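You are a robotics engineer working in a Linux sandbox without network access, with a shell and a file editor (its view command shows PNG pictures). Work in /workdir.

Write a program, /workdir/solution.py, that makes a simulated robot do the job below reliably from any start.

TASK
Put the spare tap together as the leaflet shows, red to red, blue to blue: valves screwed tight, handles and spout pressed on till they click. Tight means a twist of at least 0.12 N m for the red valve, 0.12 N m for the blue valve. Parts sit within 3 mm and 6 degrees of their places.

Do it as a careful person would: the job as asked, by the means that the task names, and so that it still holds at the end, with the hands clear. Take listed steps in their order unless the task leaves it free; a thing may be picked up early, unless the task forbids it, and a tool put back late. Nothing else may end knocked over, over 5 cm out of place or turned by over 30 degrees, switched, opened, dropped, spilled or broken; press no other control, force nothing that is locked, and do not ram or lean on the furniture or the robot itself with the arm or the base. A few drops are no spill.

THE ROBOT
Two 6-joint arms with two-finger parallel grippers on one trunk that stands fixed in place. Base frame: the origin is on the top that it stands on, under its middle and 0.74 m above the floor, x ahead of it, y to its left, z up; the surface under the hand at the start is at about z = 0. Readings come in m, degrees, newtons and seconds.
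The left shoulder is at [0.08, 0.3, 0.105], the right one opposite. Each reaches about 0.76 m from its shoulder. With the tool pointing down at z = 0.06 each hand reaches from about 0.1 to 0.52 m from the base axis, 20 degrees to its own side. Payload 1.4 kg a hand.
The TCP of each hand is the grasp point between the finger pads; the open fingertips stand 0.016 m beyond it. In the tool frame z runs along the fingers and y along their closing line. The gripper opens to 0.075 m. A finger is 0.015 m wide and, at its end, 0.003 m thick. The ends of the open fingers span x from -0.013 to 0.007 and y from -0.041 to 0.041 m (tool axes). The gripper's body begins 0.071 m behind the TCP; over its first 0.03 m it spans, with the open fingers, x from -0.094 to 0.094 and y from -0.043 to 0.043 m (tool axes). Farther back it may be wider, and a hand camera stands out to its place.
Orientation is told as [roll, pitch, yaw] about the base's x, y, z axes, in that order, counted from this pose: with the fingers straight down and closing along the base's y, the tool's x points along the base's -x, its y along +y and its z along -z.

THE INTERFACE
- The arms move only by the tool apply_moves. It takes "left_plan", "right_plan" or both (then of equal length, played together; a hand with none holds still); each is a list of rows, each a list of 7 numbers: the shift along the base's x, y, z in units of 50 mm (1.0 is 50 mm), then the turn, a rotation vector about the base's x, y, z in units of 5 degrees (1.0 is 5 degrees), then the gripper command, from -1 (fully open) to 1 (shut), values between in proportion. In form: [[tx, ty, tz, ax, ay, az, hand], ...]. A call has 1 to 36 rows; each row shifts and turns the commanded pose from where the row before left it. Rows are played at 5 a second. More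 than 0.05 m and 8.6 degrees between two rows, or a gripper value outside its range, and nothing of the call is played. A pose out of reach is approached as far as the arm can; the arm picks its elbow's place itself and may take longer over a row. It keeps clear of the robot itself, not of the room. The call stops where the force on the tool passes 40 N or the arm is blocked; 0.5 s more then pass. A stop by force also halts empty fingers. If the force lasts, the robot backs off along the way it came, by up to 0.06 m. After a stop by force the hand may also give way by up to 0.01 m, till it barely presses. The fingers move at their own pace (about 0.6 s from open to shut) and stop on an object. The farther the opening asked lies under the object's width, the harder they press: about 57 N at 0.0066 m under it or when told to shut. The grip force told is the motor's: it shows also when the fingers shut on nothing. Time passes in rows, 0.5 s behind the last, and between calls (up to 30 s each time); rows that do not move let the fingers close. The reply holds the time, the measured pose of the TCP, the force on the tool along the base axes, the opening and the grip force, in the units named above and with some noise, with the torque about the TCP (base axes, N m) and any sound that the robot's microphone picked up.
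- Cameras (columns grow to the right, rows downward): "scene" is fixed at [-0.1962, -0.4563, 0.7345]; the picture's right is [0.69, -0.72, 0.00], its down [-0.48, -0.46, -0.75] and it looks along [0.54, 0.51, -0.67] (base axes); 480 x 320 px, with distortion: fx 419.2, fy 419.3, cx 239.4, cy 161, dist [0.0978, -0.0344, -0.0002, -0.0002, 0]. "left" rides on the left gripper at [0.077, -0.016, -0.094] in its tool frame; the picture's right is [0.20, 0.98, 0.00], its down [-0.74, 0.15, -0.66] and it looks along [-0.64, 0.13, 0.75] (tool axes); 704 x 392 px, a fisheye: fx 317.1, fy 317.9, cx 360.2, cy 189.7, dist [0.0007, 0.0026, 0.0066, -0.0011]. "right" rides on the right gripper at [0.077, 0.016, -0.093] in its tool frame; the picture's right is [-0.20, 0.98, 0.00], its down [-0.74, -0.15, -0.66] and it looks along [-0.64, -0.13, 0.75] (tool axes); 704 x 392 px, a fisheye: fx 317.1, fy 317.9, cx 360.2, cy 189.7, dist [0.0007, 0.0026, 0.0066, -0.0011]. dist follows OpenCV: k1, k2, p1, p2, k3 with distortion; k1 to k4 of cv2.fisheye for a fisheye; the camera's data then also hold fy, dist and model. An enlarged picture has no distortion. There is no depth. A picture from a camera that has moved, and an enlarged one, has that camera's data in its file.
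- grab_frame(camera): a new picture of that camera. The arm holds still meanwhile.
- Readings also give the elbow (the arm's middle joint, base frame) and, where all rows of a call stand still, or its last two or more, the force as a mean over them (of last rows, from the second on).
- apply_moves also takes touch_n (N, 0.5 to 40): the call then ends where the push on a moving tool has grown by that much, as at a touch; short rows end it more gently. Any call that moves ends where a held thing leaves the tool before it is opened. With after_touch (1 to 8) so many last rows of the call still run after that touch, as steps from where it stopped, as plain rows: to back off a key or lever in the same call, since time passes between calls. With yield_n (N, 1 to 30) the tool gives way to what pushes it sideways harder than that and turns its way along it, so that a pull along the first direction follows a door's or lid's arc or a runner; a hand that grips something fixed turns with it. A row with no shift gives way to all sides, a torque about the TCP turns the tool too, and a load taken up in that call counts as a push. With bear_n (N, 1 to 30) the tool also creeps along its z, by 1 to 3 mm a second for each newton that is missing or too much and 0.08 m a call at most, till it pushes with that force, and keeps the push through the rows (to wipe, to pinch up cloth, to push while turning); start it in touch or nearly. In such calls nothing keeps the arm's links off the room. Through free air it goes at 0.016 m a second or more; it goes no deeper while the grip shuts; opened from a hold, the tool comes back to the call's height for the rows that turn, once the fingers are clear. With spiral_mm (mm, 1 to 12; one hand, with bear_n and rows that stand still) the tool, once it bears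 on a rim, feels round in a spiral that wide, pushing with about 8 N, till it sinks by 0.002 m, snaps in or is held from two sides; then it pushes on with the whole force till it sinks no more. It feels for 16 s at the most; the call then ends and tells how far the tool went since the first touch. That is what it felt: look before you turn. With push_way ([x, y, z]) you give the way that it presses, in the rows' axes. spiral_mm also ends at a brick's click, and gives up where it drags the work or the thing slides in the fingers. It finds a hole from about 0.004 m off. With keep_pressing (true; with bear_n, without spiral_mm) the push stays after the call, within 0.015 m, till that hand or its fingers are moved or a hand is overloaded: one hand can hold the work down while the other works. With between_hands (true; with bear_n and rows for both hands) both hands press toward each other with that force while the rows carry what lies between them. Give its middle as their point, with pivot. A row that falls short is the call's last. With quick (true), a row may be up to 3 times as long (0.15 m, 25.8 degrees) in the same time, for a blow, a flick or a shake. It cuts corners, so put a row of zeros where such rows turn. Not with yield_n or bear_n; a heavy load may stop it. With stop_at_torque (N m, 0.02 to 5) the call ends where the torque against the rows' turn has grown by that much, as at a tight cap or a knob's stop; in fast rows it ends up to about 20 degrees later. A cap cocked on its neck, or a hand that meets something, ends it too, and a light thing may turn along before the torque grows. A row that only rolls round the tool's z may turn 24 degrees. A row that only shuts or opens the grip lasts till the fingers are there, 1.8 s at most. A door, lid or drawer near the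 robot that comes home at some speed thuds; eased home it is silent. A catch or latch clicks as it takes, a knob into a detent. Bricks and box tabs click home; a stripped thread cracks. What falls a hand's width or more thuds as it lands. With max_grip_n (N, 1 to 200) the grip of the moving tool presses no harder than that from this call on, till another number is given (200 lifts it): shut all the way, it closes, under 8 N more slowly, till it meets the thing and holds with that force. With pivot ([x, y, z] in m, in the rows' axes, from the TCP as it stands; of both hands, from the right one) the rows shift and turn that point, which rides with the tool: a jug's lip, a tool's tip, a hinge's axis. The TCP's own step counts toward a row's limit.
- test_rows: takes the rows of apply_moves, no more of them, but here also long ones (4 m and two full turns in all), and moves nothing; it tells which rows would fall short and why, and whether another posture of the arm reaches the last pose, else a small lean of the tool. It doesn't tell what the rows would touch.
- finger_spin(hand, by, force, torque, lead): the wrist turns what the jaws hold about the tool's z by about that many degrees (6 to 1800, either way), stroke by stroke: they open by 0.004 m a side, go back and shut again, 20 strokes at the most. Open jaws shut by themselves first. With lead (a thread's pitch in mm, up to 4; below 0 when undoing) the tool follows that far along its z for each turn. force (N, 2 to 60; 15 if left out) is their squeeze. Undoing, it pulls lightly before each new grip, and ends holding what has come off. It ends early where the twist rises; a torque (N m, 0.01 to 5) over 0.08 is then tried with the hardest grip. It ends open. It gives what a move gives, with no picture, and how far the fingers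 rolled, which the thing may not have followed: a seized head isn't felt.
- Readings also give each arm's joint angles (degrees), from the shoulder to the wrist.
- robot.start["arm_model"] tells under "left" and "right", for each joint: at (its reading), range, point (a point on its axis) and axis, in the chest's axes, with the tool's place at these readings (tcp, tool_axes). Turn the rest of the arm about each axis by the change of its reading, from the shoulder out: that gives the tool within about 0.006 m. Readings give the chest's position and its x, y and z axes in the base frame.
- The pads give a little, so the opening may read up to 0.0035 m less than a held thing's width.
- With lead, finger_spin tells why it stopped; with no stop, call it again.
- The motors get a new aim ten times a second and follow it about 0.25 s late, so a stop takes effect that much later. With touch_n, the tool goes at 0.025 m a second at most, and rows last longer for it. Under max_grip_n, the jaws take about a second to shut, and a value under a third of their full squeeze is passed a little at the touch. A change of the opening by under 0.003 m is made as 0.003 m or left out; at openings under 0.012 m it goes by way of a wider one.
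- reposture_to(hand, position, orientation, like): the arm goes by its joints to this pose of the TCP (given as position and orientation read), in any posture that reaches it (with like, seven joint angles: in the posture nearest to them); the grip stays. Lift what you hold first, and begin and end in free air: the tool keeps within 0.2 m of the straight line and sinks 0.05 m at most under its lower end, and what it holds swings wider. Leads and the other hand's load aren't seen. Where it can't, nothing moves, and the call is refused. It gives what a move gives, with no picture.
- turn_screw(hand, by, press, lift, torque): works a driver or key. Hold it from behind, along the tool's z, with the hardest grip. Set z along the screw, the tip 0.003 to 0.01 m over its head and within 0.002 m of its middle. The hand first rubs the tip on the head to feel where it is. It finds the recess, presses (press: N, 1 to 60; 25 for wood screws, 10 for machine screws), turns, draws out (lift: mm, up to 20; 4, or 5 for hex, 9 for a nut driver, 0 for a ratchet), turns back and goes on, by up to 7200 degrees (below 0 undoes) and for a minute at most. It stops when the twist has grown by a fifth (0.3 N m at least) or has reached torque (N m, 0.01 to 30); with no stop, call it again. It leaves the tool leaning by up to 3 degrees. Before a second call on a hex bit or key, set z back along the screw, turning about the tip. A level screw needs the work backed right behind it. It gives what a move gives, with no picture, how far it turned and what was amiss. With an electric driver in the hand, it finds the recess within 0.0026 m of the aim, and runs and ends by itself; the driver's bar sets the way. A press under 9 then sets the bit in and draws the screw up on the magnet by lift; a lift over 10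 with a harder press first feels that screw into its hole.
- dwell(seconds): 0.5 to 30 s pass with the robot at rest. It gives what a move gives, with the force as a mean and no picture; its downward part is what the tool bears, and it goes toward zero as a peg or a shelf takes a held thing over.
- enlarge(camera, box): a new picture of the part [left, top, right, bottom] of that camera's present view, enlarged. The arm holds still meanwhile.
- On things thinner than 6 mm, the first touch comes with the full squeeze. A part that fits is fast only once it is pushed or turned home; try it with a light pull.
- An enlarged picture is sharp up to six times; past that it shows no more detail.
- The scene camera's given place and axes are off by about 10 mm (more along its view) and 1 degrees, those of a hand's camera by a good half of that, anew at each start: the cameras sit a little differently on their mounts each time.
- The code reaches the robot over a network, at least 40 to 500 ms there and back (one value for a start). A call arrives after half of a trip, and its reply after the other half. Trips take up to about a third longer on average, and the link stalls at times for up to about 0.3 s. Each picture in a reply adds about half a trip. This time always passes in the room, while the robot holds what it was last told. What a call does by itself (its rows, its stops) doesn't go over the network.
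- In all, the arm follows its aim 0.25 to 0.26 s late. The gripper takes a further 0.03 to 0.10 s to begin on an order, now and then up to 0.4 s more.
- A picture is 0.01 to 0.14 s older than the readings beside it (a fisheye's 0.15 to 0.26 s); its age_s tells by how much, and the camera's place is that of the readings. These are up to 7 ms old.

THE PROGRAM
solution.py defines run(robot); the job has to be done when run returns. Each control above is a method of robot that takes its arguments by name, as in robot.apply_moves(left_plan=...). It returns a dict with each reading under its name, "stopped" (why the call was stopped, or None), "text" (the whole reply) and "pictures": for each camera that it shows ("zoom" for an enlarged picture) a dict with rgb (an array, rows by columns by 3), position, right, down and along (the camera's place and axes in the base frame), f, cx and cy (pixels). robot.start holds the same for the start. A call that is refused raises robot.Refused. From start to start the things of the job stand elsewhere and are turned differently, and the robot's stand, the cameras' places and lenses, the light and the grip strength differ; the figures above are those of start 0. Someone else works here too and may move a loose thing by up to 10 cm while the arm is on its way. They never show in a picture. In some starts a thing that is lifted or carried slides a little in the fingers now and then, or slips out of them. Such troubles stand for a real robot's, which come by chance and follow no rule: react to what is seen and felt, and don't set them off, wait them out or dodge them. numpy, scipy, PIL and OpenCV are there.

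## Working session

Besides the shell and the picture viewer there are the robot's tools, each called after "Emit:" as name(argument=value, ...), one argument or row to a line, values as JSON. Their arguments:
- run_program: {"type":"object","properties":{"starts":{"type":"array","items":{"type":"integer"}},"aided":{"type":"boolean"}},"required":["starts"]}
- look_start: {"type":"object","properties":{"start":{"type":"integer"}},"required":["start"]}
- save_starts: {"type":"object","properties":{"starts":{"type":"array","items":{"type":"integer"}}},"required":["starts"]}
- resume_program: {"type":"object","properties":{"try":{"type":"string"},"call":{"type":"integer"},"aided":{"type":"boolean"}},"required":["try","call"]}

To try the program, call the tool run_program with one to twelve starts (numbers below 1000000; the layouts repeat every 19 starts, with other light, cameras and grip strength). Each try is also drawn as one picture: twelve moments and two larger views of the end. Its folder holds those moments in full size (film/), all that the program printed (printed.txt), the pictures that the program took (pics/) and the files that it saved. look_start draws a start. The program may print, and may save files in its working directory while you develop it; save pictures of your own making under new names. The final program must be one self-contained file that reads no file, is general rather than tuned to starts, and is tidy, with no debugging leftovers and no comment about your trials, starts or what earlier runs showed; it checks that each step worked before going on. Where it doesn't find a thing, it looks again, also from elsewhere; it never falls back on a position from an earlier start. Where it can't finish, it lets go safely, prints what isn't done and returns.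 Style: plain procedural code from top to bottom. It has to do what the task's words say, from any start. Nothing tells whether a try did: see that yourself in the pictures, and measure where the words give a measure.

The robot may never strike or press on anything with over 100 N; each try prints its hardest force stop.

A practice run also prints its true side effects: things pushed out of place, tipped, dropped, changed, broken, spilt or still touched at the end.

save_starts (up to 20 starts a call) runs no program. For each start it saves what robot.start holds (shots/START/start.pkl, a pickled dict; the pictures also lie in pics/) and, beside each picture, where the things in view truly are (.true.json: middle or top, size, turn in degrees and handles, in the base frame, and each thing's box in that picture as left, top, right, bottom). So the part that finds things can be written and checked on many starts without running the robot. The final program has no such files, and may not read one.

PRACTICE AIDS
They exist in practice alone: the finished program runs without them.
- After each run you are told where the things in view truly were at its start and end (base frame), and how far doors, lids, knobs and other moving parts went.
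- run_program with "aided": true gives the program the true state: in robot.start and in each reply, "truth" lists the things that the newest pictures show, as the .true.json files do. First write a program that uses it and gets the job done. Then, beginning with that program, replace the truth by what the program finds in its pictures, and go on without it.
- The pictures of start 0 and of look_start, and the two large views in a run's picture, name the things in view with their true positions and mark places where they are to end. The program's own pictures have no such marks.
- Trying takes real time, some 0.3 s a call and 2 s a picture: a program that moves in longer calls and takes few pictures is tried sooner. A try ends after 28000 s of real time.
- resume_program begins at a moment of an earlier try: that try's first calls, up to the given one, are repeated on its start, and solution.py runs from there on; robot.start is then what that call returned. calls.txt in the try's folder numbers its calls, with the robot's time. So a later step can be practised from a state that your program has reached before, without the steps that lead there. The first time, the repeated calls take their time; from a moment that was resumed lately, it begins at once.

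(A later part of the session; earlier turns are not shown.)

```bash
cd /workdir && sed -n 1,460p src/i_steps.py
```

```text
# ---------------------------------------------------------------- measuring a part

COLOURED = {"valve": np.vstack([r * about(2, np.arange(0, 360, 20) * DEG)[..., 0] + [0, 0, z]
                                for r, z in ((0.0093, 0.0033), (0.005, 0), (0.0065, 0.0373))]),
            "handle": 0.004 * about(2, np.arange(0, 360, 30) * DEG)[..., 0] + [0, 0, 0.026]}


def has_its_colour(cam, name, T):
    """False where the coloured places of a part are in sight and have another colour, or where wood shows in place of its chrome."""
    kind = kind_of(name)
    covered = model_mask(cam, KINDS[kind]["model"], T, 0) & ~cam["hidden"]
    if kind != "valve" and (is_wood(cam) & covered).sum() > 0.5 * covered.sum():
        return False
    if kind not in COLOURED:
        return True
    X = COLOURED[kind][in_sight(KINDS[kind]["model"], COLOURED[kind], apply(inv(T), cam["T"][:3, 3]))]
    uv = project(cam, apply(T, X))
    uv = uv[shows(cam, uv)]
    return len(uv) < 5 or sample(tint(cam, name.split()[0]), uv).mean() > 0.25


def match(job, cam, name, T, axes, spread, reach, rolls=(0,)):
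    """The pose of a part that is near T in a picture, and the share of its edges that were found."""
    model, view = KINDS[kind_of(name)]["model"], screened(job, cam, name)
    sight = unit(axes[:3, 3] - cam["T"][:3, 3])
    tries = []
    for depths in ((0, -4, 4), (-2, 2, -7, 7)):
        tries += [refit(view, model, T @ flat(0, 0, turn * DEG), axes, spread, reach, sight * depth * MM) for turn in rolls for depth in depths]
        fitted, quality, _ = max(tries, key=lambda found: found[1])
        if quality > 0.5 or quality < 0.2:
            break
    show(view, model, fitted, quality, T, axes)
    return fitted, quality * (name == job["arms"][cam["hand"]]["load"] or has_its_colour(cam, name, fitted))


SURE = 0.33


def measure(job, cam, name, T, axes, spread, reach, sure=SURE):
    """The pose of a part that is near T, from a picture and an enlargement of it, or None if it isn't there."""
    kind = kind_of(name)
    fitted, quality = match(job, cam, name, T, axes, spread, reach, KINDS[kind]["rolls"])
    if quality < sure:
        return None
    zoom = look_closer(job, cam, KINDS[kind]["model"], fitted)
    sight = unit(middle_of(name, fitted) - cam["T"][:3, 3])
    deeper = (middle_of(name, fitted) - middle_of(name, T)) @ sight
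    starts = [fitted] + [shifted(fitted, -deeper * sight)] * int(abs(deeper) > 0.005)
    fitted, quality = max((match(job, zoom, name, start, start @ inv(T) @ axes, np.array(spread) * 0.6, 16) for start in starts),
                          key=lambda found: found[1])
    return spun_as(kind, fitted, T) if quality > sure else None


def spun_as(kind, fitted, T):
    """A fitted pose; that of a round part is spun about its axis as T is."""
    return frame(fitted[:3, 3], swing(T[:3, 2], fitted[:3, 2]) @ T[:3, :3]) if kind in ("valve", "shroud") else fitted


LEEWAY = {"valve": (3, 4, 4, 8, 4, 12), "shroud": (4, 4, 3, 1, 1, 8), "handle": (4, 4, 3, 1, 1, 8), "spout": (4, 4, 3, 1.5, 1.5, 8)}


def measuring_axes(name, T):
    return T @ MIDDLES["valve"] if kind_of(name) == "valve" else frame(middle_of(name, T))


def measure_loose(job, cam, name, T, unsure=1.0):
    """Notes where a part is if it is near T, and tells whether it is."""
    T = measure(job, cam, name, T, measuring_axes(name, T), np.array(LEEWAY[kind_of(name)]) * unsure, 24, 0.4 if name == "spout" else SURE)
    if T is not None:
        sight = middle_of(name, T) - cam["T"][:3, 3]
        too_deep = max(-0.002 - lowest_point("spout", T), 0) if name == "spout" else 0
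        job["parts"][name] = shifted(T, too_deep * sight / sight[2])
    return T is not None


def swung(job, cam, tool, held):
    """A held spout may have swung about the fingers' closing line: gives the pose that agrees best with a picture."""
    pads, tried = frame([0, 0, 0.005]), []
    for angle in (0, -12, 12, -24, 24, -36, 36):
        T = tool @ pads @ frame(R=about(1, angle * DEG)) @ inv(pads) @ held
        tried.append((match(job, cam, "spout", T, T, (4, 4, 4, 3, 3, 3), 20)[1] - 0.04 * (angle != 0), T))
        if tried[-1][0] > 0.46:
            break
    return max(tried, key=lambda pair: pair[0])[1]


def sees_held(job, arm, cam):
    """Notes how a hand holds its load, and tells whether the picture shows that."""
    name = arm["load"]
    if arm["gap"] < 0.003:
        raise Trouble(f"the {name} has slipped from the fingers")
    T = swung(job, cam, cam["tool"], arm["held"]) if name == "spout" else cam["tool"] @ arm["held"]
    y, z = cam["tool"][:3, 1], T[:3, 2]
    x = unit(np.cross(y, z)) if abs(y @ z) < 0.7 else T[:3, 0]
    axes = frame(cam["tool"][:3, 3], np.c_[x, np.cross(z, x), z])
    if kind_of(name) == "handle":
        T = frame(T[:3, 3], axes[:3, :3] @ about(2, -45 * DEG))
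    T = measure(job, cam, name, T, axes, (4, 1.5, 4, 2, 8, 12), 24)
    if T is not None:
        arm["held"] = inv(cam["tool"]) @ T
    return T is not None


def measure_held(job, arm, cam):
    if not sees_held(job, arm, cam):
        raise Unsure(f"the {arm['load']} sits awry in the fingers")


# ---------------------------------------------------------------- keeping track of the parts

SURVEY = ((8, -14, 96, 84, -42, -77), (-5, -14, 90, 72, 45, 105), (22, -30, 100, 80, 35, 110), (-20, -35, 98, 82, 35, 108),
          (-88, -37, 94, 82, 12, 111), PARKED)


def survey(job):
    """Lifts both hands, looks the table over, and finds the tap and everything round it."""
    arms, cams = job["arms"].values(), []
    starts = {arm["hand"]: forward(arm["hand"], arm["q"]) for arm in arms}
    lifted = {hand: np.array([raised(T, 0.02), frame(T[:3, 3] * [1, 1, 0] + [-0.01, 0, 0.27], about(1, -33 * DEG) @ DOWN)])
              for hand, T in starts.items()}
    play(job, {hand: inverse(hand, T) for hand, T in lifted.items()})
    for posture in SURVEY:
        reply = play(job, {arm["hand"]: between(arm["q"], mirrored(arm["hand"], posture), 2 * DEG)[1:] for arm in arms}, rest=1)
        if reply["stopped"]:
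            raise Trouble(f"the arms were stopped while looking round: {reply['stopped']}")
        cams += [look(job, arm) for arm in arms]
    for arm in arms:
        arm["mount"] = camera_mount(arm["hand"], [{**cam, "T": arm["mount"], "hidden": cam["blind"]} for cam in cams if cam["hand"] == arm["hand"]])
    find_tap(job, [aim_camera(job, cam) for cam in cams])
    job["things"]["leaflet"] = find_leaflet(cams)
    for cam in cams:
        mark_taken(job, cam)
    note_holder(job, cams)
    quality, kit = find_board(job, cams, FILTER_BLOCK)
    if quality > 0.5:
        job["things"]["kit"] = flat(*kit[:2, 3], wrap(yaw_of(kit), np.pi))
    for kind in FINDERS:
        for found in agreed(job, cams, kind):
            names = [f"{colour} {kind}" for colour in COLOURS if found["colour"] in (colour, None)]
            names = [name for name in names if name not in job["parts"]]
            if names:
                job["parts"][names[0]] = found["T"]


def look_round(job, postures):
    """Pictures of both hands' cameras from those of some postures high over the table for which there is room."""
    cams = []
    for hand, posture in product(HANDS, postures):
        arm, q = make_way(job, hand), mirrored(hand, posture)
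        if clearance(arm, q, hand_balls(hand, OPEN), obstacles(job, hand)) > 0.02:
            arm["opening"] = OPEN
            travel(job, arm, q)
            cams.append(look(job, arm))
    return cams


def note_holder(job, cams):
    """Finds the holder anew, and the spout in it."""
    before = job["things"].pop("holder", None)
    holder = find_holder(job, cams, before)
    if holder is not None and "spout" not in job["on_tap"]:
        spout, quality = find_spout(cams, holder)
        if quality > 0.58 or "spout" not in job["parts"] or sticks_in(before, job["parts"]["spout"]) and "spout" not in job["fallen"]:
            job["parts"]["spout"] = spout
            holder = min(flipped(holder), key=lambda T: apart(T @ SPOUT_HOLE, spout))
    if holder is not None or before is not None:
        job["things"]["holder"] = before if holder is None else holder


def leads(job, cams, name):
    """Poses at which the pictures suggest that a part may be, the likeliest first."""
    kind = kind_of(name)
    if kind == "spout":
        note_holder(job, cams)
        poses = raised(seat(job["tap"], name), 0.002) @ turns(10)
        views = [screened(job, cam, name) for cam in cams if shows(cam, project(cam, apply(poses[0], SPOUT_LINE[:3]))).all()]
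        in_socket, quality = spout_among(views, poses, 8)
        dbg("in socket?", quality)
        return [in_socket] * int(quality > 0.45) + ([job["parts"][name]] if name in job["parts"] else [])
    others = [T for other, T in job["parts"].items() if other != name and kind_of(other) == kind]
    return [found["T"] for found in agreed(job, cams, kind)
            if found["colour"] in (name.split()[0], None) and all(apart(found["T"], T) > 0.025 for T in others)][:3]


def plainly_in_view(job, cam, name, model, T):
    return apart(cam["T"], T) < 0.35 and len(edges_in(screened(job, cam, name), model, T)[0]) > 0.8 * len(
        edges_in({**cam, "hidden": np.zeros_like(cam["hidden"])}, model, T)[0]) and in_view(cam, model, T) > 0.6


def holder_stays(job, cam, but):
    """False where a picture shows that the holder has moved; from close by, its pose and that of the spout in it are set right."""
    holder, view = job["things"].get("holder"), screened(job, cam, "holder")
    if holder is None or len(edges_in(view, HOLDER, holder)[0]) < 90:
        return True
    T, quality, _ = refit(view, HOLDER, holder, holder, (6, 6, 3, 1, 1, 3), 20)
    show(view, HOLDER, T, quality, holder, holder)
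    if quality > 0.5 and apart(cam["T"], holder) < 0.33:
        job["things"]["holder"] = on_table(T) if stands(T) else T
        if but != "spout" and "spout" in job["parts"] and sticks_in(holder, job["parts"]["spout"]):
            job["parts"]["spout"] = job["things"]["holder"] @ inv(holder) @ job["parts"]["spout"]
    return quality > 0.4


def follows(job, cam, name):
    """Notes where a picture shows a loose part that isn't at work, and tells whether it does."""
    kind = kind_of(name)
    for lead in [job["parts"][name]] if name == "spout" else last_seen_or_leads(job, cam, name):
        fitted, quality = match(job, cam, name, lead, measuring_axes(name, lead), LEEWAY[kind], 16)
        if quality > SURE:
            job["parts"][name] = fitted if name == "spout" else shifted(lead, ((fitted - lead) @ MIDDLES[kind])[:3, 3] * [1, 1, 0])
            return True
    return False


def check_neighbours(job, cam, but):
    """Follows the holder and the other loose parts in a picture, since they may have been moved; looks round if a big one has."""
    in_order = holder_stays(job, cam, but)
    for name, T in list(job["parts"].items()):
        if name != but and name not in job["on_tap"] and plainly_in_view(job, cam, name, KINDS[kind_of(name)]["model"], T):
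            in_order &= follows(job, cam, name) or name != "spout"
    if not in_order and but != "spout":
        note_holder(job, look_round(job, SURVEY))


def last_seen_or_leads(job, cam, name):
    if name in job["parts"]:
        yield job["parts"][name]
    yield from leads(job, [cam], name)


def hover(job, name, point, unlike=()):
    """A picture of a part at a point from close by, taken by the hand that sees it better."""
    distance = 0.28 if name == "spout" else 0.2 - 0.02 * (point[2] > 0.06)
    views = {hand: viewpoint(job["arms"][hand], point, distance, obstacles(job, hand), unlike) for hand in HANDS}
    hand = max(HANDS, key=lambda hand: views[hand][1])
    if views[hand][1] < -4:
        raise Trouble("no camera gets near enough")
    arm = make_way(job, hand)
    arm["opening"] = OPEN
    travel(job, arm, views[hand][0])
    cam = look(job, arm)
    sight_tap(job, cam)
    return cam


def unexplained_edges(job, cam, name):
    """The picture with all known things but one part hidden, except for the boards' tops, and its pixels that lie on an edge."""
    solids = screened(job, cam, name)["screen"]
    boxes = [solid for solid in solids if solid["kind"] == "box"]
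    known = model_mask(cam, boxes, np.eye(4), 6)
    for solid in boxes:
        known &= ~hull_mask(cam, apply(solid["T"], (solid["half"] - [0.005, 0.005, 0]) * list(product((-1, 1), (-1, 1), [1]))))
    known |= cam["hidden"] | cam["taken"] | model_mask(cam, [solid for solid in solids if solid["kind"] != "box"], np.eye(4), 5)
    F = cv2.GaussianBlur(cam["features"], (0, 0), 0.8)
    return {**cam, "hidden": known}, np.hypot(norm(cv2.Sobel(F, -1, 1, 0), axis=2), norm(cv2.Sobel(F, -1, 0, 1), axis=2)) > 0.36


def busy_places(job, cams, name):
    """Points on the table round which the pictures show many edges that no known thing accounts for, the busiest first."""
    cell, radius, busy, seen = 0.002, KINDS[kind_of(name)]["radius"], 0, 0
    for cam in cams:
        view, edges = unexplained_edges(job, cam, name)
        (on_edge, X), (in_picture, _) = (from_above(view, image, 0.014, cell) for image in (edges, np.ones(edges.shape)))
        busy, seen = busy + on_edge, seen + in_picture
    share = cv2.blur(busy / np.maximum(seen, 1), (5, 5))
    share, places = cv2.GaussianBlur(share * (share > 0.4), (0, 0), 0.55 * radius / cell), []
    while share.max() > 0.04:
        places.append(X[np.unravel_index(share.argmax(), share.shape)])
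        share[norm(X - places[-1], axis=-1) < 1.5 * radius] = 0
    blocks = scenery(job, name)
    return [p for p in places if room_to(blocks, p[None] + 0.02 * UP, 0.0) > 0]


def resting_guesses(job, cam, name, point):
    """For each way in which a small part can rest near a point, the poses that agree best with a picture."""
    kind, view = kind_of(name), screened(job, cam, name)
    radius = KINDS[kind]["radius"]
    reach = int(0.8 * radius * cam["f"][0] / norm(point - cam["T"][:3, 3]))
    levels = (0, 0.023) if room_to(fixtures(job), point[None], 0.0) < radius / 2 else (0,)
    for (tilt, spin), level in product(KINDS[kind]["rests"], levels):
        rest, tried = raised(resting(kind, tilt, spin), level), []
        height = middle_of(name, rest)[2]
        for yaw in np.arange(0, 360, 10) * DEG:
            T = flat(*on_level(cam, project(cam, point), height)[:2], yaw) @ rest
            score, slid = slide(view, KINDS[kind]["model"], T, reach)
            tried.append((score, shifted(T, on_level(cam, project(cam, middle_of(name, slid)), height) - middle_of(name, T))))
        yield from (T for _, T in sorted(tried, key=lambda pair: -pair[0])[:3])


def spout_guesses(cams, point):
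    """A fallen spout may lean on things anyhow: breeds poses whose middle line runs along bundles of edges and ends in brass."""
    line = np.vstack([np.linspace([0, 0, -0.018], [0, 0, 0.07], 9), SPOUT_LINE[1:]]) - MIDDLES["spout"][:3, 3]
    ways, spigot = unit(np.gradient(line, axis=0)), np.where(np.arange(len(line)) < 2, 1, -1)
    fields = [cv2.GaussianBlur(np.dstack([edge_field(cam, 1.0), tint(cam, "brass")]), (0, 0), 4) for cam in cams]

    def fitness(poses):
        score = 0
        for cam, field in zip(cams, fields):
            uv, n = with_normals(cam, poses, line, ways)
            xx, xy, brass = np.moveaxis(sample(field, uv), -1, 0)
            agreement = xx * (n[..., 0] ** 2 - n[..., 1] ** 2) + xy * 2 * n[..., 0] * n[..., 1] + brass * spigot
            score += np.where(shows(cam, uv), agreement, 0.15).mean(1)
        return score

    for tilt, spin in KINDS["spout"]["rests"]:
        poses = frame(point, about(2, CHANCE.random(12000) * 2 * np.pi) @ resting("spout", tilt, spin)[:3, :3])
        yield from breed(poses, line, (0.006, 0.04), fitness) @ inv(MIDDLES["spout"])


def trust(job, name, T):
    """A sighting counts the less, the oftener the part couldn't be taken when it seemed to lie like that."""
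    return 0.87 ** sum(other == name and norm(middle_of(name, T) - middle_of(name, pose)) < 0.025 and T[:3, 2] @ pose[:3, 2] > 0.9
                       for other, pose in job["doubts"])


def likeliest(job, cams, zooms, name, guesses):
    """Fits a part to pictures from each of these poses; gives the best fit's quality and pose."""
    kind, found = kind_of(name), []
    views, zooms = ([screened(job, cam, name) for cam in some_cams] for some_cams in (cams, zooms))
    for T in guesses:
        axes, tilt = frame(middle_of(name, T)), (8 if kind == "spout" else 3) * DEG
        model = placed(KINDS[kind]["model"], inv(axes) @ T)
        fitted = fit(views, model, axes, [0.006] * 3 + [tilt, tilt, 8 * DEG], (7, 5, 3.5, 2.5))[0]
        quality = np.mean([fit([zoom], model, fitted, [0.002] * 3 + [DEG] * 3, (7, 5, 3.5, 2.5, 1.5))[1] for zoom in zooms])
        T = spun_as(kind, fitted @ inv(axes) @ T, T)
        found.append((quality * trust(job, name, T) * all(has_its_colour(cam, name, T) for cam in cams), T))
    quality, T = max(found, key=lambda pair: pair[0])
    show(zooms[0], KINDS[kind]["model"], T, quality, T, T)
    dbg("likeliest", name, np.round(sorted(q for q, _ in found)[::-1][:12], 2), middle_of(name, T) / MM, T[2, :3])
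    return quality, T


def recognise(job, cam, name, point, hunches):
    """How surely a part lies anyhow near a point, and its pose, from this picture and one from another side."""
    kind = kind_of(name)
    round_about = [box((0, 0, 0), [0.9 * KINDS[kind]["radius"] / MM] * 3)], frame(point)
    zoom = look_closer(job, cam, *round_about)
    second = hover(job, name, point, [cam["T"][:3, 3]])
    cams, zooms = [aim_camera(job, cam), second], [aim_camera(job, zoom), look_closer(job, second, *round_about)]
    guesses = spout_guesses(cams, point) if kind == "spout" else (T for cam in cams for T in resting_guesses(job, cam, name, point))
    quality, T = likeliest(job, cams, zooms, name, hunches + list(guesses))
    return quality, raised(T, -lowest_point(kind, T)) if lowest_point(kind, T) < 0.003 else T


def search_near(job, cam, name, point):
    """How surely a part is near a point, as it was last seen or in any other way, and its pose."""
    kind = kind_of(name)
    near = 0.04 + KINDS[kind]["radius"]
    hunches = [T for T in last_seen_or_leads(job, cam, name) if norm(middle_of(name, T) - point) < near]
    if hunches and name not in job["fallen"] and not props_holder(job, name):
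        best = max(hunches, key=lambda T: match(job, cam, name, T, measuring_axes(name, T), LEEWAY[kind], 24, KINDS[kind]["rolls"])[1])
        if (name != "spout" or in_view(cam, SPOUT, best) > 0.75) and measure_loose(job, cam, name, best, 1.5):
            return 0.65 * trust(job, name, job["parts"][name]), job["parts"][name]
    centres = [middle_of(name, T) for T in hunches if T[2, 3] > 0.05 or props_holder(job, name)] + busy_places(job, [cam], name)
    centres = sorted(centres, key=lambda p: norm(p - point))[:1] + [middle_of(name, T) for T in hunches[1:]]
    centres = [p for p in centres if norm(p - point) < near]
    return recognise(job, cam, name, centres[0], hunches) if centres else (0.0, None)


def locate(job, name):
    """Finds a part from close by: where it was last seen, near there, or wherever a new survey shows something.

    The more places have been searched, the less clear the best sighting so far has to be."""
    def likely_places(cams, count):
        for p in [middle_of(name, T) for T in leads(job, cams, name)] + busy_places(job, cams, name)[:count]:
            if all(norm((p - other)[:2]) > 0.025 for other in searched + places):
                places.append(p)

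    places = [middle_of(name, job["parts"][name])] if name in job["parts"] else []
    searched, rounds, best = [], [SURVEY, OUTSKIRTS], (0.0, None)
    for _ in range(16):
        while rounds and not places:
            likely_places(look_round(job, rounds.pop(0)), 5)
        if not places:
            break
        searched.append(places.pop(0))
        try:
            cam = hover(job, name, searched[-1])
            best = max(best, search_near(job, cam, name, searched[-1]), key=lambda sighting: sighting[0])
            if best[0] > max(0.46 - 0.025 * len(searched), 0.34):
                job["parts"][name] = best[1]
                job["fallen"].discard(name)
                return check_neighbours(job, aim_camera(job, cam), name)
            likely_places([cam], 2 * (len(searched) < 3))
        except Trouble as trouble:
            searched.pop()
            print(f"{name}: {trouble}")
    raise Lost(f"the {name} is nowhere to be seen")


OUTSKIRTS = ((-57, -9, 80, 62, 17, 115), (-110, -40, 112, 82, 45, 90))


# ---------------------------------------------------------------- taking a part and putting it down

def come_up(job, arm, name, grasp, distances):
    """Looks at a part and brings the hand nearer to a grasp on it, once for each of these distances."""
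    for distance in distances:
        if not measure_loose(job, look(job, arm), name, job["parts"][name]):
            raise Trouble(f"the {name} isn't where it was")
        settle_at(job, arm, backed(job["parts"][name] @ grasp, distance))


def grip(job, name, plan):
    """Comes up to a part and shuts the fingers on it."""
    arm = make_way(job, plan["hand"])
    grasp = inv(job["parts"][name]) @ plan["start"] @ plan["tool"]
    stand_off = backed(job["parts"][name] @ grasp, STAND_OFF)
    arm["failed"].append(job["parts"][name] @ grasp)
    set_opening(job, arm, plan["opening"])
    travel(job, arm, motor_posture(arm, stand_off))
    try:
        come_up(job, arm, name, grasp, (0.018, 0.0))
        set_opening(job, arm, 0.0, max_grip_n=200)
        dbg("gap", arm["gap"], plan["width"], arm["force"])
        if abs(arm["gap"] - plan["width"]) > min(0.0065, plan["width"] / 2):
            raise Trouble(f"the fingers missed the {name}")
    except Trouble:
        set_opening(job, arm, plan["opening"])
        glide(job, arm, stand_off, rest=2)
        raise
    arm.update(load=name, held=inv(plan["tool"]), failed=[])
    return arm


def lift(job, arm, height):
    glide(job, arm, raised(tool_of(arm), height), 0.3, 2)
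    measure_held(job, arm, look(job, arm))


def holder_rise(job, cam, hole, height):
    """How far the holder has come up with the spout, which is lifted out of its hole by that height."""
    view, body = screened(job, cam, "holder"), frame([0.07, 0, -0.027])
    fits = [refit(view, HOLDER, T @ body, T, (3, 3, 3, 2, 2, 5), 12)
            for T in (hole @ frame([0, 0, rise], about(1, rise / 0.17)) for rise in np.linspace(0, height, 4))]
    dbg("holder rise", [(round(f[1], 2), round((f[0] @ inv(body))[2, 3] / MM - 27)) for f in fits])
    rises = [((T @ inv(body))[2, 3] - 0.027, quality) for T, quality, _ in fits]
    return max(rises, key=lambda pair: pair[1] + 0.08 * (pair[0] < 0.008))[0]


def draw_out(job, arm):
    """Eases the spout out of its hole, leaning toward the holder's far end: else the holder jams on the spigot and comes along."""
    measure_held(job, arm, look(job, arm))
    spout = tool_of(arm) @ arm["held"]
    along = np.arctan2(*(job["things"]["holder"] - spout)[1::-1, 3])
    hole = flat(*apply(spout, [0, 0, -0.008])[:2], along, 0.027)
    upright = frame([0, 0, 0.008]) @ inv(hole) @ flat(*hole[:2, 3], yaw_of(spout), spout[2, 3]) @ inv(arm["held"])
    height = 0.0
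    for sideways in (0, 2, -2, 3.5, -3.5, 0):
        leaning_tool = hole @ frame([0, 0, -0.008], about(0, sideways * DEG) @ about(1, 2.5 * DEG)) @ upright
        rise = 0.0
        while rise < 0.008:
            if height > 0.03:
                return
            for step in np.arange(0, 0.0181, 0.003):
                glide(job, arm, raised(leaning_tool, height + step), 0.2, 2)
            height += step
            rise = holder_rise(job, look(job, arm), hole, height)
```

```bash
cd /workdir && sed -n 461,905p src/i_steps.py; cat src/j_run.py
```

```text
        height = max(height - rise, 0)
        glide(job, arm, raised(leaning_tool, height), 0.2, 2)
    let_go(job, arm, spout)
    raise Trouble("the spout sticks in its holder")


def follow_holder(job, cam, guesses):
    """Notes the pose of the toppled holder, which is near one of these."""
    view = screened(job, cam, "holder")
    fits = [refit(view, HOLDER, T, T @ SPOUT_HOLE, (2, 4, 4, 2, 4, 1), 12) for T in guesses]
    T, quality, _ = max(fits, key=lambda found: found[1])
    show(view, HOLDER, T, quality, guesses[0], guesses[0] @ SPOUT_HOLE)
    job["things"]["holder"] = T if quality > 0.4 else guesses[0]
    return job["things"]["holder"]


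def slide_out(job, arm):
    """Frees the spout from a holder that stands on end and leans on it: stands that up straight, then eases the spigot out level.

    The spigot goes up and down a little on its way, so that the holder keeps finding its feet."""
    cam = look(job, arm)
    measure_held(job, arm, cam)
    holder, tool = follow_holder(job, cam, [job["things"]["holder"]]), tool_of(arm)
    spout = tool @ arm["held"]
    foot = flat(*apply(holder, [-0.1, 0, 0.027])[:2], np.arctan2(holder[1, 2], holder[0, 2]))

    def tipped(angle):
        return foot @ frame(R=about(1, angle)) @ inv(foot)

    straight = tipped(np.arcsin(holder[2, 2])) @ holder
    righted = tipped(np.linspace(0, np.arcsin(spout[2, 2]) + 1 * DEG, 20)) @ tool
    dbg("slide", holder[2, 2] / DEG, spout[2, 2] / DEG, untwist(inv(holder @ SPOUT_HOLE) @ spout) * SC, (righted[-1] @ arm["held"])[2, 3] / MM)
    follow(job, arm, righted, 0.05, 2)
    pulled = 0.0
    for _ in range(8):
        settle_at(job, arm, shifted(righted[-1], pulled * foot[:3, 0]))
        cam = look(job, arm)
        measure_held(job, arm, cam)
        holder = follow_holder(job, cam, [shifted(tipped(lean * DEG) @ straight, drag * foot[:3, 0]) for lean in (0, 5) for drag in (0, pulled / 2)])
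        out = apply(inv(holder @ SPOUT_HOLE), (tool_of(arm) @ arm["held"])[:3, 3])
        dbg("   out", pulled / MM, out / MM, "lean", holder[2, 2] / DEG, "drag", (inv(foot) @ holder)[0, 3] / MM)
        if out[2] > 0.029:
            return
        for k in range(4):
            pulled += 0.0015
            glide(job, arm, shifted(righted[-1], pulled * foot[:3, 0] + UP * 0.0012 * (-1) ** k), 0.1, 1)
    raise Trouble("the spout sticks in its holder")


def let_go(job, arm, pose):
    job["parts"][arm["load"]], arm["load"] = pose, None
    set_opening(job, arm, arm["gap"] + 0.016)
    glide(job, arm, backed(tool_of(arm), 0.035), 0.3, 2)


def put_down(job, arm, pose):
    """Sets the held part down, or lets it go just over the table where it is to tip onto its feet."""
    name = arm["load"]
    spigot = 0.023 * (name == "spout" and stands(pose))
    tips = "releases" in KINDS[kind_of(name)] and (pose[2, 2] < 0.99 or pose[2, 3] > 0.005)
    travel(job, arm, motor_posture(arm, raised(pose, 0.035) @ inv(arm["held"])))
    if sees_held(job, arm, look(job, arm)) or tips:
        settle_at(job, arm, raised(pose, 0.001 if tips else spigot + 0.007) @ inv(arm["held"]), 0.0015)
    if tips:
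        job["fallen"].add(name)
    else:
        press(job, arm, 2, int(height_over(arm, pose) / 0.003) + 7)
    if spigot and height_over(arm, pose) > 0.012:
        press(job, arm, 4, 10, spiral_mm=6)
    dbg("put down", untwist(inv(pose) @ tool_of(arm) @ arm["held"]) * SC)
    let_go(job, arm, pose)


def turn_in_hole(job, arm, pose):
    """Turns the held spout, which stands in its holder or socket, till it points as a pose does."""
    sees_held(job, arm, look(job, arm))
    spout = tool_of(arm) @ arm["held"]
    angles = np.linspace(0, wrap(yaw_of(pose) - yaw_of(spout)), 30)
    follow(job, arm, flat(*spout[:2, 3], angles) @ inv(flat(*spout[:2, 3])) @ tool_of(arm), 0.5, 2)


def turns_spout_aside(job, name, freed):
    """Turns the spout in its holder if that makes more room for taking a part from a pose, and tells whether it did."""
    if name == "spout" or "spout" not in job["parts"] or not stands(job["parts"]["spout"]) or apart(job["parts"]["spout"], freed) > 0.25:
        return False
    locate(job, "spout")
    spots = free_spots(job, "spout")
    spots = spots[np.round(wrap(yaw_of(spots) - yaw_of(spots[0])) / DEG) % 30 == 0]
    gains = np.array([outlook(job, name, {name: freed, "spout": T}) for T in spots])
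    gains -= gains[0]
    dbg("aside", np.round(wrap(yaw_of(spots) - yaw_of(spots[0])) / DEG), gains)
    plan = plan_moving(job, "spout", spots[gains > 0.6], gains.max() - gains[gains > 0.6], KINDS["spout"]["grasps"])
    dbg("aside", plan["score"], plan.get("hand"), yaw_of(plan["end"]) / DEG if "end" in plan else None)
    if plan["score"] < -0.3:
        return False
    arm = grip(job, "spout", plan)
    turn_in_hole(job, arm, plan["end"])
    let_go(job, arm, tool_of(arm) @ arm["held"])
    return True


def makes_room(job, name, score):
    """Improves on a cramped part's poor score by turning the spout aside or rolling a valve out of its corner; tells whether it did."""
    way = way_out(job, name)
    freed = shifted(job["parts"][name], ROLLED * way)
    if turns_spout_aside(job, name, freed):
        return True
    if not way.any() or outlook(job, name, {name: freed}) < score + 0.4:
        return False
    plan = plan_rolling(job, name, way)
    dbg("rake", plan["score"], plan["hand"], way, (job["parts"][name] @ plan["tool"])[:3, 2])
    if plan["score"] < score:
        return False
    arm = make_way(job, plan["hand"])
    set_opening(job, arm, 0.0)
    travel(job, arm, motor_posture(arm, backed(job["parts"][name] @ plan["tool"], STAND_OFF)))
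    come_up(job, arm, name, plan["tool"], (0.028, 0.016))
    settle_at(job, arm, raised(job["parts"][name] @ plan["tool"], 0.009))
    press(job, arm, 2, 6)
    dbg("   pressed", arm["force"], (tool_of(arm) - job["parts"][name] @ plan["tool"])[:3, 3] / MM)
    glide(job, arm, shifted(tool_of(arm), 2 * ROLLED * way), 0.05, 2, bear_n=2, push_way=downward(arm))
    dbg("   raked", arm["force"], (tool_of(arm) - job["parts"][name] @ plan["tool"])[:3, 3] / MM)
    glide(job, arm, backed(tool_of(arm), 0.03), 0.3, 2)
    job["parts"][name] = freed
    return True


# ---------------------------------------------------------------- putting a part on the tap

def tap_in(job, cam):
    """The tap as this picture shows it or, where too little of it shows, as the earlier ones did."""
    tap = sight_tap(job, cam)
    return job["tap"] if tap is None else tap


def sight_place(job, arm, place, helper=None):
    """Measures the held part, and gives its place on the tap as the hand's camera sees it; a helper may look at a spout from aside."""
    cam = look(job, arm)
    tap = tap_in(job, cam)
    if helper is not None and arm["gap"] > 0.003:
        from_camera, aside = inv(cam["T"]) @ tap, look(job, helper)
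        sighted = tap_in(job, aside)
        tap = aim_camera(job, cam)["T"] @ from_camera
        aside["T"] = tap @ inv(sighted) @ aside["T"]
        T = swung(job, aside, cam["tool"], arm["held"])
        starts = T, match(job, aside, "spout", T, T, (3, 3, 3, 2, 2, 2), 16)[0]
        views = [screened(job, view, "spout") for view in (cam, aside, {**look_closer(job, aside, SPOUT, starts[1]), "T": aside["T"]})]
        T, quality, _ = max((fit(views, SPOUT, T, [0.003] * 3 + [2 * DEG] * 3, (7, 5, 3.5, 2.5, 1.5, 1.1)) for T in starts), key=lambda found: found[1])
        show(views[2], SPOUT, T, quality, cam["tool"] @ arm["held"], cam["tool"] @ arm["held"])
        show(views[0], SPOUT, T, quality, cam["tool"] @ arm["held"], cam["tool"] @ arm["held"])
        if quality > 0.4:
            arm["held"] = inv(cam["tool"]) @ T
            return tap @ place
    measure_held(job, arm, cam)
    return tap @ place


def line_up(job, arm, place, height, helper=None):
    """Brings the held part to a height over its place on the tap, and gives that place as the hand's camera sees it.

    The joints' play makes small steps overshoot, so the later ones are cut short."""
    for step in range(6):
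        seen = sight_place(job, arm, place, helper)
        miss = untwist(inv(raised(seen, height)) @ tool_of(arm) @ arm["held"])
        dbg("miss", miss * SC)
        if norm(miss[:2]) < 0.0009 and abs(miss[2]) < 0.002 and norm(miss[3:]) < 2 * DEG:
            return seen
        if norm(miss[:2]) > 0.003 and miss[2] < 0.004:
            settle_at(job, arm, raised(seen, height + 0.006) @ inv(arm["held"]), 0.002)
        if step > 1 and norm(miss[:2]) < 0.0035 and norm(miss[3:]) < 2.5 * DEG:
            shift_load(job, arm, 0.65 * (raised(seen, height) - tool_of(arm) @ arm["held"])[:3, 3])
        else:
            settle_load(job, arm, raised(seen, height))
    if norm(miss[:2]) > 0.0035 or norm(miss[3:]) > 4 * DEG:
        raise Unsure(f"the {arm['load']} can't be lined up with its place")
    return seen


def height_over(arm, place):
    dbg("   at", untwist(inv(place) @ tool_of(arm) @ arm["held"]) * SC)
    return (tool_of(arm) @ arm["held"] - place)[2, 3]


def press_home(job, arm):
    """Pushes straight down harder and harder till the held part is heard to click home, then eases off."""
    pushed = 0
    while arm["load"] not in job["clicked"] and pushed < 40 and arm["force"][2] < 27:
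        if bear_down(job, arm, 3)["stopped"]:
            return
        pushed += 3
        dbg("   push", pushed, arm["force"])
    bear_down(job, arm, min(5 - pushed, 0))
    dbg("   eased", arm["force"])


def onlooker(job, arm, point):
    """The other arm, brought to where its camera sees a point under the held part from aside; None where it has no room."""
    helper, name = job["arms"][other_hand(arm["hand"])], arm["load"]
    lowered = raised(tool_of(arm) @ arm["held"], -KINDS[kind_of(name)]["way_in"])
    blocks = obstacles(job, helper["hand"], None, arm["q"]) + part_blocks(kind_of(name), lowered)
    views = [viewpoint(helper, point, distance, blocks, tilts=(30, 40, 50, 60, 70)) for distance in (0.24, 0.3, 0.37)]
    q, merit = max(views, key=lambda view: view[1])
    dbg("onlooker", [round(view[1], 2) for view in views])
    if merit < -4:
        return None
    helper["opening"] = OPEN
    travel(job, helper, q)
    return helper


def goes_into_socket(job, arm, place):
    """Lets a spout that is held by the fingertips down in small steps, and tells whether it has gone into its socket.

    Held so, its spigot is out of the hand's own view, so the other hand looks on."""
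    helper = onlooker(job, arm, (job["tap"] @ place)[:3, 3] + 0.02 * UP)
    seen = line_up(job, arm, place, 0.0275, helper)
    mark(job, "lined_lying", hand=arm["hand"], seen=seen, place=place)
    for _ in range(8):
        shift_load(job, arm, [*(seen - tool_of(arm) @ arm["held"])[:2, 3], -0.002])
        dbg("   step", untwist(inv(seen) @ tool_of(arm) @ arm["held"]) * SC)
    for options in ({}, {"spiral_mm": 3}):
        press(job, arm, 4, 10, **options)
        off = inv(sight_place(job, arm, place, helper)) @ tool_of(arm) @ arm["held"]
        dbg("socket", untwist(off) * SC)
        if off[2, 3] < 0.011 and norm(off[:2, 3]) < 0.005:
            return True
    return False


def sinks(job, arm, place):
    """Lets the held part down onto its place, feeling for the way in if need be, and tells whether it has gone in."""
    name = arm["load"]
    for mouth in KINDS[kind_of(name)]["mouths"]:
        seen = line_up(job, arm, place, mouth + 0.0035)
    mark(job, "lined_" + name.replace(" ", "_"), hand=arm["hand"], seen=seen, place=place)
    rim = mouth - 0.005
    press(job, arm, 4, 16)
    if height_over(arm, seen) > rim:
        press(job, arm, 8, 10, spiral_mm=4)
    if arm["gap"] < 0.003:
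        raise Trouble(f"the {name} has slipped from the fingers")
    return height_over(arm, seen) < rim


def finish_seating(job, arm, place):
    name = arm["load"]
    if kind_of(name) in ("handle", "spout"):
        cam = look(job, arm)
        seen = tap_in(job, cam) @ place
        sees_held(job, arm, cam)
        T = tool_of(arm) @ arm["held"]
        dbg("   sunk", untwist(inv(seen) @ T) * SC)
        square = frame(T[:3, 3], seen[:3, :3]) if name == "spout" else T @ flat(0, 0, -yaw_of(inv(seen) @ T))
        glide(job, arm, square @ inv(arm["held"]), 0.3, 2)
        press_home(job, arm)
    job["on_tap"].add(name)
    let_go(job, arm, raised(job["tap"] @ place, THREAD * (kind_of(name) == "valve")))


def put_on(job, arm):
    name = arm["load"]
    kind, way_in = kind_of(name), KINDS[kind_of(name)]["way_in"] + 0.004
    job["clicked"].discard(name)
    for attempt in range(3):
        seats = seats_for(job, name, attempt > 0 or arm["held"][2, 2] > -0.82)
        score = seat_ease(arm, kind, as_held(arm), seats, obstacles(job, arm["hand"], name))[:, 0]
        pose = handiest(arm, seats, score - turn_to_go(job, name, seats))
        place = inv(job["tap"]) @ pose
        travel(job, make_way(job, arm["hand"]), motor_posture(arm, raised(pose, way_in) @ inv(arm["held"])))
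        mark(job, "over_" + name.replace(" ", "_"), hand=arm["hand"], place=place)
        try:
            if name == "spout" and len(seats) > 1:
                if goes_into_socket(job, arm, place):
                    return let_go(job, arm, raised(job["tap"] @ place, 0.003))
            elif sinks(job, arm, place):
                return finish_seating(job, arm, place)
        except Unsure as trouble:
            print(f"{name}: {trouble}")
        shift_load(job, arm, UP * (way_in - height_over(arm, job["tap"] @ place)))
    raise Trouble(f"the {name} doesn't go onto its place")


def off_its_seat(job, cam, name):
    """How far a part on the tap is from its seat: shift and turn in the seat's axes."""
    tap, seats = tap_in(job, cam), seat(job["tap"], name) @ KINDS[kind_of(name)]["seat_turns"]
    place = tap @ inv(job["tap"]) @ min(seats, key=lambda T: abs(yaw_of(inv(T) @ job["parts"][name])))
    for height in (0, 0.008):
        T = measure(job, cam, name, raised(place, height), raised(place, height), (2, 2, 4, 2, 2, 12), 12)
        if T is not None:
            dbg("seat", name, untwist(inv(place) @ T) * SC)
            job["parts"][name] = job["tap"] @ inv(tap) @ T
            return untwist(inv(place) @ T)
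    job["on_tap"].discard(name)
    raise Trouble(f"the {name} isn't on the tap")


TIGHT = 0.35


def screw_tight(job, name):
    """Turns a valve down stroke by stroke with a light grip, then with a hard one till the wrist bears the twist."""
    plan = plan_strokes(job, name)
    dbg({k: v for k, v in plan.items() if k != "tool"}, plan["tool"][:3, 2])
    arm = make_way(job, plan["hand"])
    tap, left, twist_borne = job["tap"], THREAD, 0.0

    def tool(turn, height):
        return seat(tap, name) @ flat(0, 0, -np.asarray(turn), height) @ plan["tool"]

    def turned():
        return wrap(-yaw_of(inv(seat(tap, name)) @ tool_of(arm) @ inv(plan["tool"])) - 1.0) + 1.0

    def roll(to, sink, pace, **options):
        return follow(job, arm, tool(np.linspace(turned(), to, 40), np.linspace(left, left - sink, 40)), pace, **options)

    set_opening(job, arm, 0.05)
    travel(job, arm, motor_posture(arm, tool(0, left) @ frame(plan["way"])))
    for _ in range(2):
        cam = look(job, arm)
        tap = tap_in(job, cam)
        settle_at(job, arm, tool(0, left), 0.001)
    for _ in range(int(1.7 * THREAD / PITCH * 2 * np.pi / plan["span"])):
        set_opening(job, arm, 0.0, max_grip_n=18)
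        if not 0.018 < arm["gap"] < 0.03:
            break
        reply = roll(plan["span"], 0.001, 1.0, stop_at_torque=0.12)
        left = max(left - PITCH * turned() / (2 * np.pi), 0)
        dbg("stroke", arm["gap"], round(turned() / DEG), round(left / MM, 1), arm["force"])
        if reply["stopped"]:
            set_opening(job, arm, 0.0, max_grip_n=200)
            while twist_borne < TIGHT and turned() < plan["span"] + SPARE_TURN - 5 * DEG:
                twist_borne = roll(turned() + 3 * DEG, 0, 0.5, rest=2)[arm["hand"] + "_torque"][2]
                dbg("twist", twist_borne, arm["gap"], round(turned() / DEG), arm["force"])
        set_opening(job, arm, 0.04)
        roll(0, 0, 1.0)
        if twist_borne >= TIGHT:
            break
        settle_at(job, arm, tool(0, left), 0.0015)
    set_opening(job, arm, 0.05)
    glide(job, arm, tool(0, THREAD) @ frame(plan["way"]), 0.3, 2)
    off = off_its_seat(job, look(job, arm), name)
    job["parts"][name] = seat(job["tap"], name)
    if twist_borne < TIGHT or off[2] > 0.0025:
        raise Trouble(f"the {name} isn't tight yet")


def sits_right(job, name):
    kind = kind_of(name)
    cam = hover(job, name, middle_of(name, job["parts"][name]))
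    off = off_its_seat(job, cam, name)
    down = abs(off[2]) < 0.003 if kind == "shroud" else name in job["clicked"] and abs(off[2]) < 0.007
    return down and np.abs(off[:2]).max() < 0.005 and np.abs(off[3:]).max() < 4.5 * DEG


# ---------------------------------------------------------------- the job

def note_slip(job, arm):
    """A part that has left the fingers is looked for under the hand: on its seat, or on the table."""
    name, arm["load"] = arm["load"], None
    T, place = tool_of(arm) @ arm["held"], seat(job["tap"], name)
    if norm((T - place)[:2, 3]) < 0.02:
        job["parts"][name] = flat(*place[:2, 3], yaw_of(T), place[2, 3] + 0.005)
    else:
        job["parts"][name] = shifted(job["parts"][name], (T - job["parts"][name])[:3, 3] * [1, 1, 0])
    job["fallen"].add(name)


def free_hands(job):
    """After trouble: puts down what a hand still holds, and opens the fingers."""
    for arm in job["arms"].values():
        if arm["load"] is not None and arm["gap"] < 0.003:
            note_slip(job, arm)
        if arm["load"] is not None:
            name = make_way(job, arm["hand"])["load"]
            spots, costs = releases(kind_of(name), job["parts"][name], free_spots(job, name))
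            score = pick_ease(arm, as_held(arm), spots, obstacles(job, arm["hand"], name), -0.006)[:, 0]
            put_down(job, arm, handiest(arm, spots, score - np.minimum(costs, 2.5)))


def bring(job, name):
    """Brings a part onto the tap, by way of other spots if it has to."""
    for _ in range(8):
        locate(job, name)
        T, kind = job["parts"][name], kind_of(name)
        if kind == "valve" and in_place(job, name):
            return job["on_tap"].add(name)
        plan = plan_transfer(job, name)
        dbg("score", plan["score"])
        if plan["score"] < 0.2 and makes_room(job, name, plan["score"]):
            continue
        job["doubts"].append((name, T))
        if plan["score"] < -6:
            raise Trouble(f"no hand can get at the {name}")
        only_turned = loose_in_socket(job, name) or name == "spout" and stands(T) and not plan["to_seat"]
        dbg(name, {k: v for k, v in plan.items() if np.ndim(v) == 0}, plan["tool"][2, :3], plan["end"][:3, 3])
        arm = grip(job, name, plan)
        job["doubts"].clear()
        if only_turned:
            turn_in_hole(job, arm, plan["end"])
            if plan["to_seat"]:
                return finish_seating(job, arm, inv(job["tap"]) @ plan["end"])
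            let_go(job, arm, tool_of(arm) @ arm["held"])
            continue
        if props_holder(job, name):
            slide_out(job, arm)
        if name == "spout" and stands(T) and T[2, 3] < 0.05:
            draw_out(job, arm)
            lift(job, arm, 0.0)
        else:
            lift(job, arm, KINDS[kind]["way_in"] if stands(T) and T[2, 3] > 0.05 else LIFT)
        if plan["to_seat"]:
            put_on(job, arm)
        else:
            put_down(job, arm, plan["end"])
        if name in job["on_tap"]:
            return
    raise Trouble(f"no spot suits the {name}")


def fit_part(job, name):
    """Tries till a part is on the tap as it should be, and tells whether it is."""
    job["at_work"], tries_left, troubled = name, 12, False
    while tries_left > 0:
        tries_left -= 1
        try:
            free_hands(job)
            if troubled and name not in job["fallen"] | job["on_tap"]:
                note_holder(job, look_round(job, SURVEY))
            if name not in job["on_tap"]:
                bring(job, name)
            mark(job, "on_" + name.replace(" ", "_"))
            if kind_of(name) == "valve":
                screw_tight(job, name)
                return True
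            if sits_right(job, name):
                return True
            job["on_tap"].discard(name)
            print(f"{name}: it doesn't sit right yet")
        except Trouble as trouble:
            tries_left, troubled = tries_left - 4 * isinstance(trouble, Lost), True
            print(f"{name}: {trouble}")
    return False


ORDER = [f"{colour} {kind}" for kind in ("valve", "shroud", "handle") for colour in COLOURS] + ["spout"]


def clear_hands(job):
    """Lets go of everything and takes both hands out of the way."""
    for step in [free_hands] + [lambda job, hand=hand: make_way(job, hand) for hand in HANDS]:
        try:
            step(job)
        except Trouble as trouble:
            print(trouble)


def run(robot):
    job, to_do = new_job(robot), list(ORDER)
    try:
        survey(job)
    except Trouble as trouble:
        print(f"nothing is done: {trouble}")
        return
    while to_do and fit_part(job, to_do[0]):
        to_do.pop(0)
    clear_hands(job)
    print("not done: " + ", ".join(to_do) if to_do else "the tap is put together")
```

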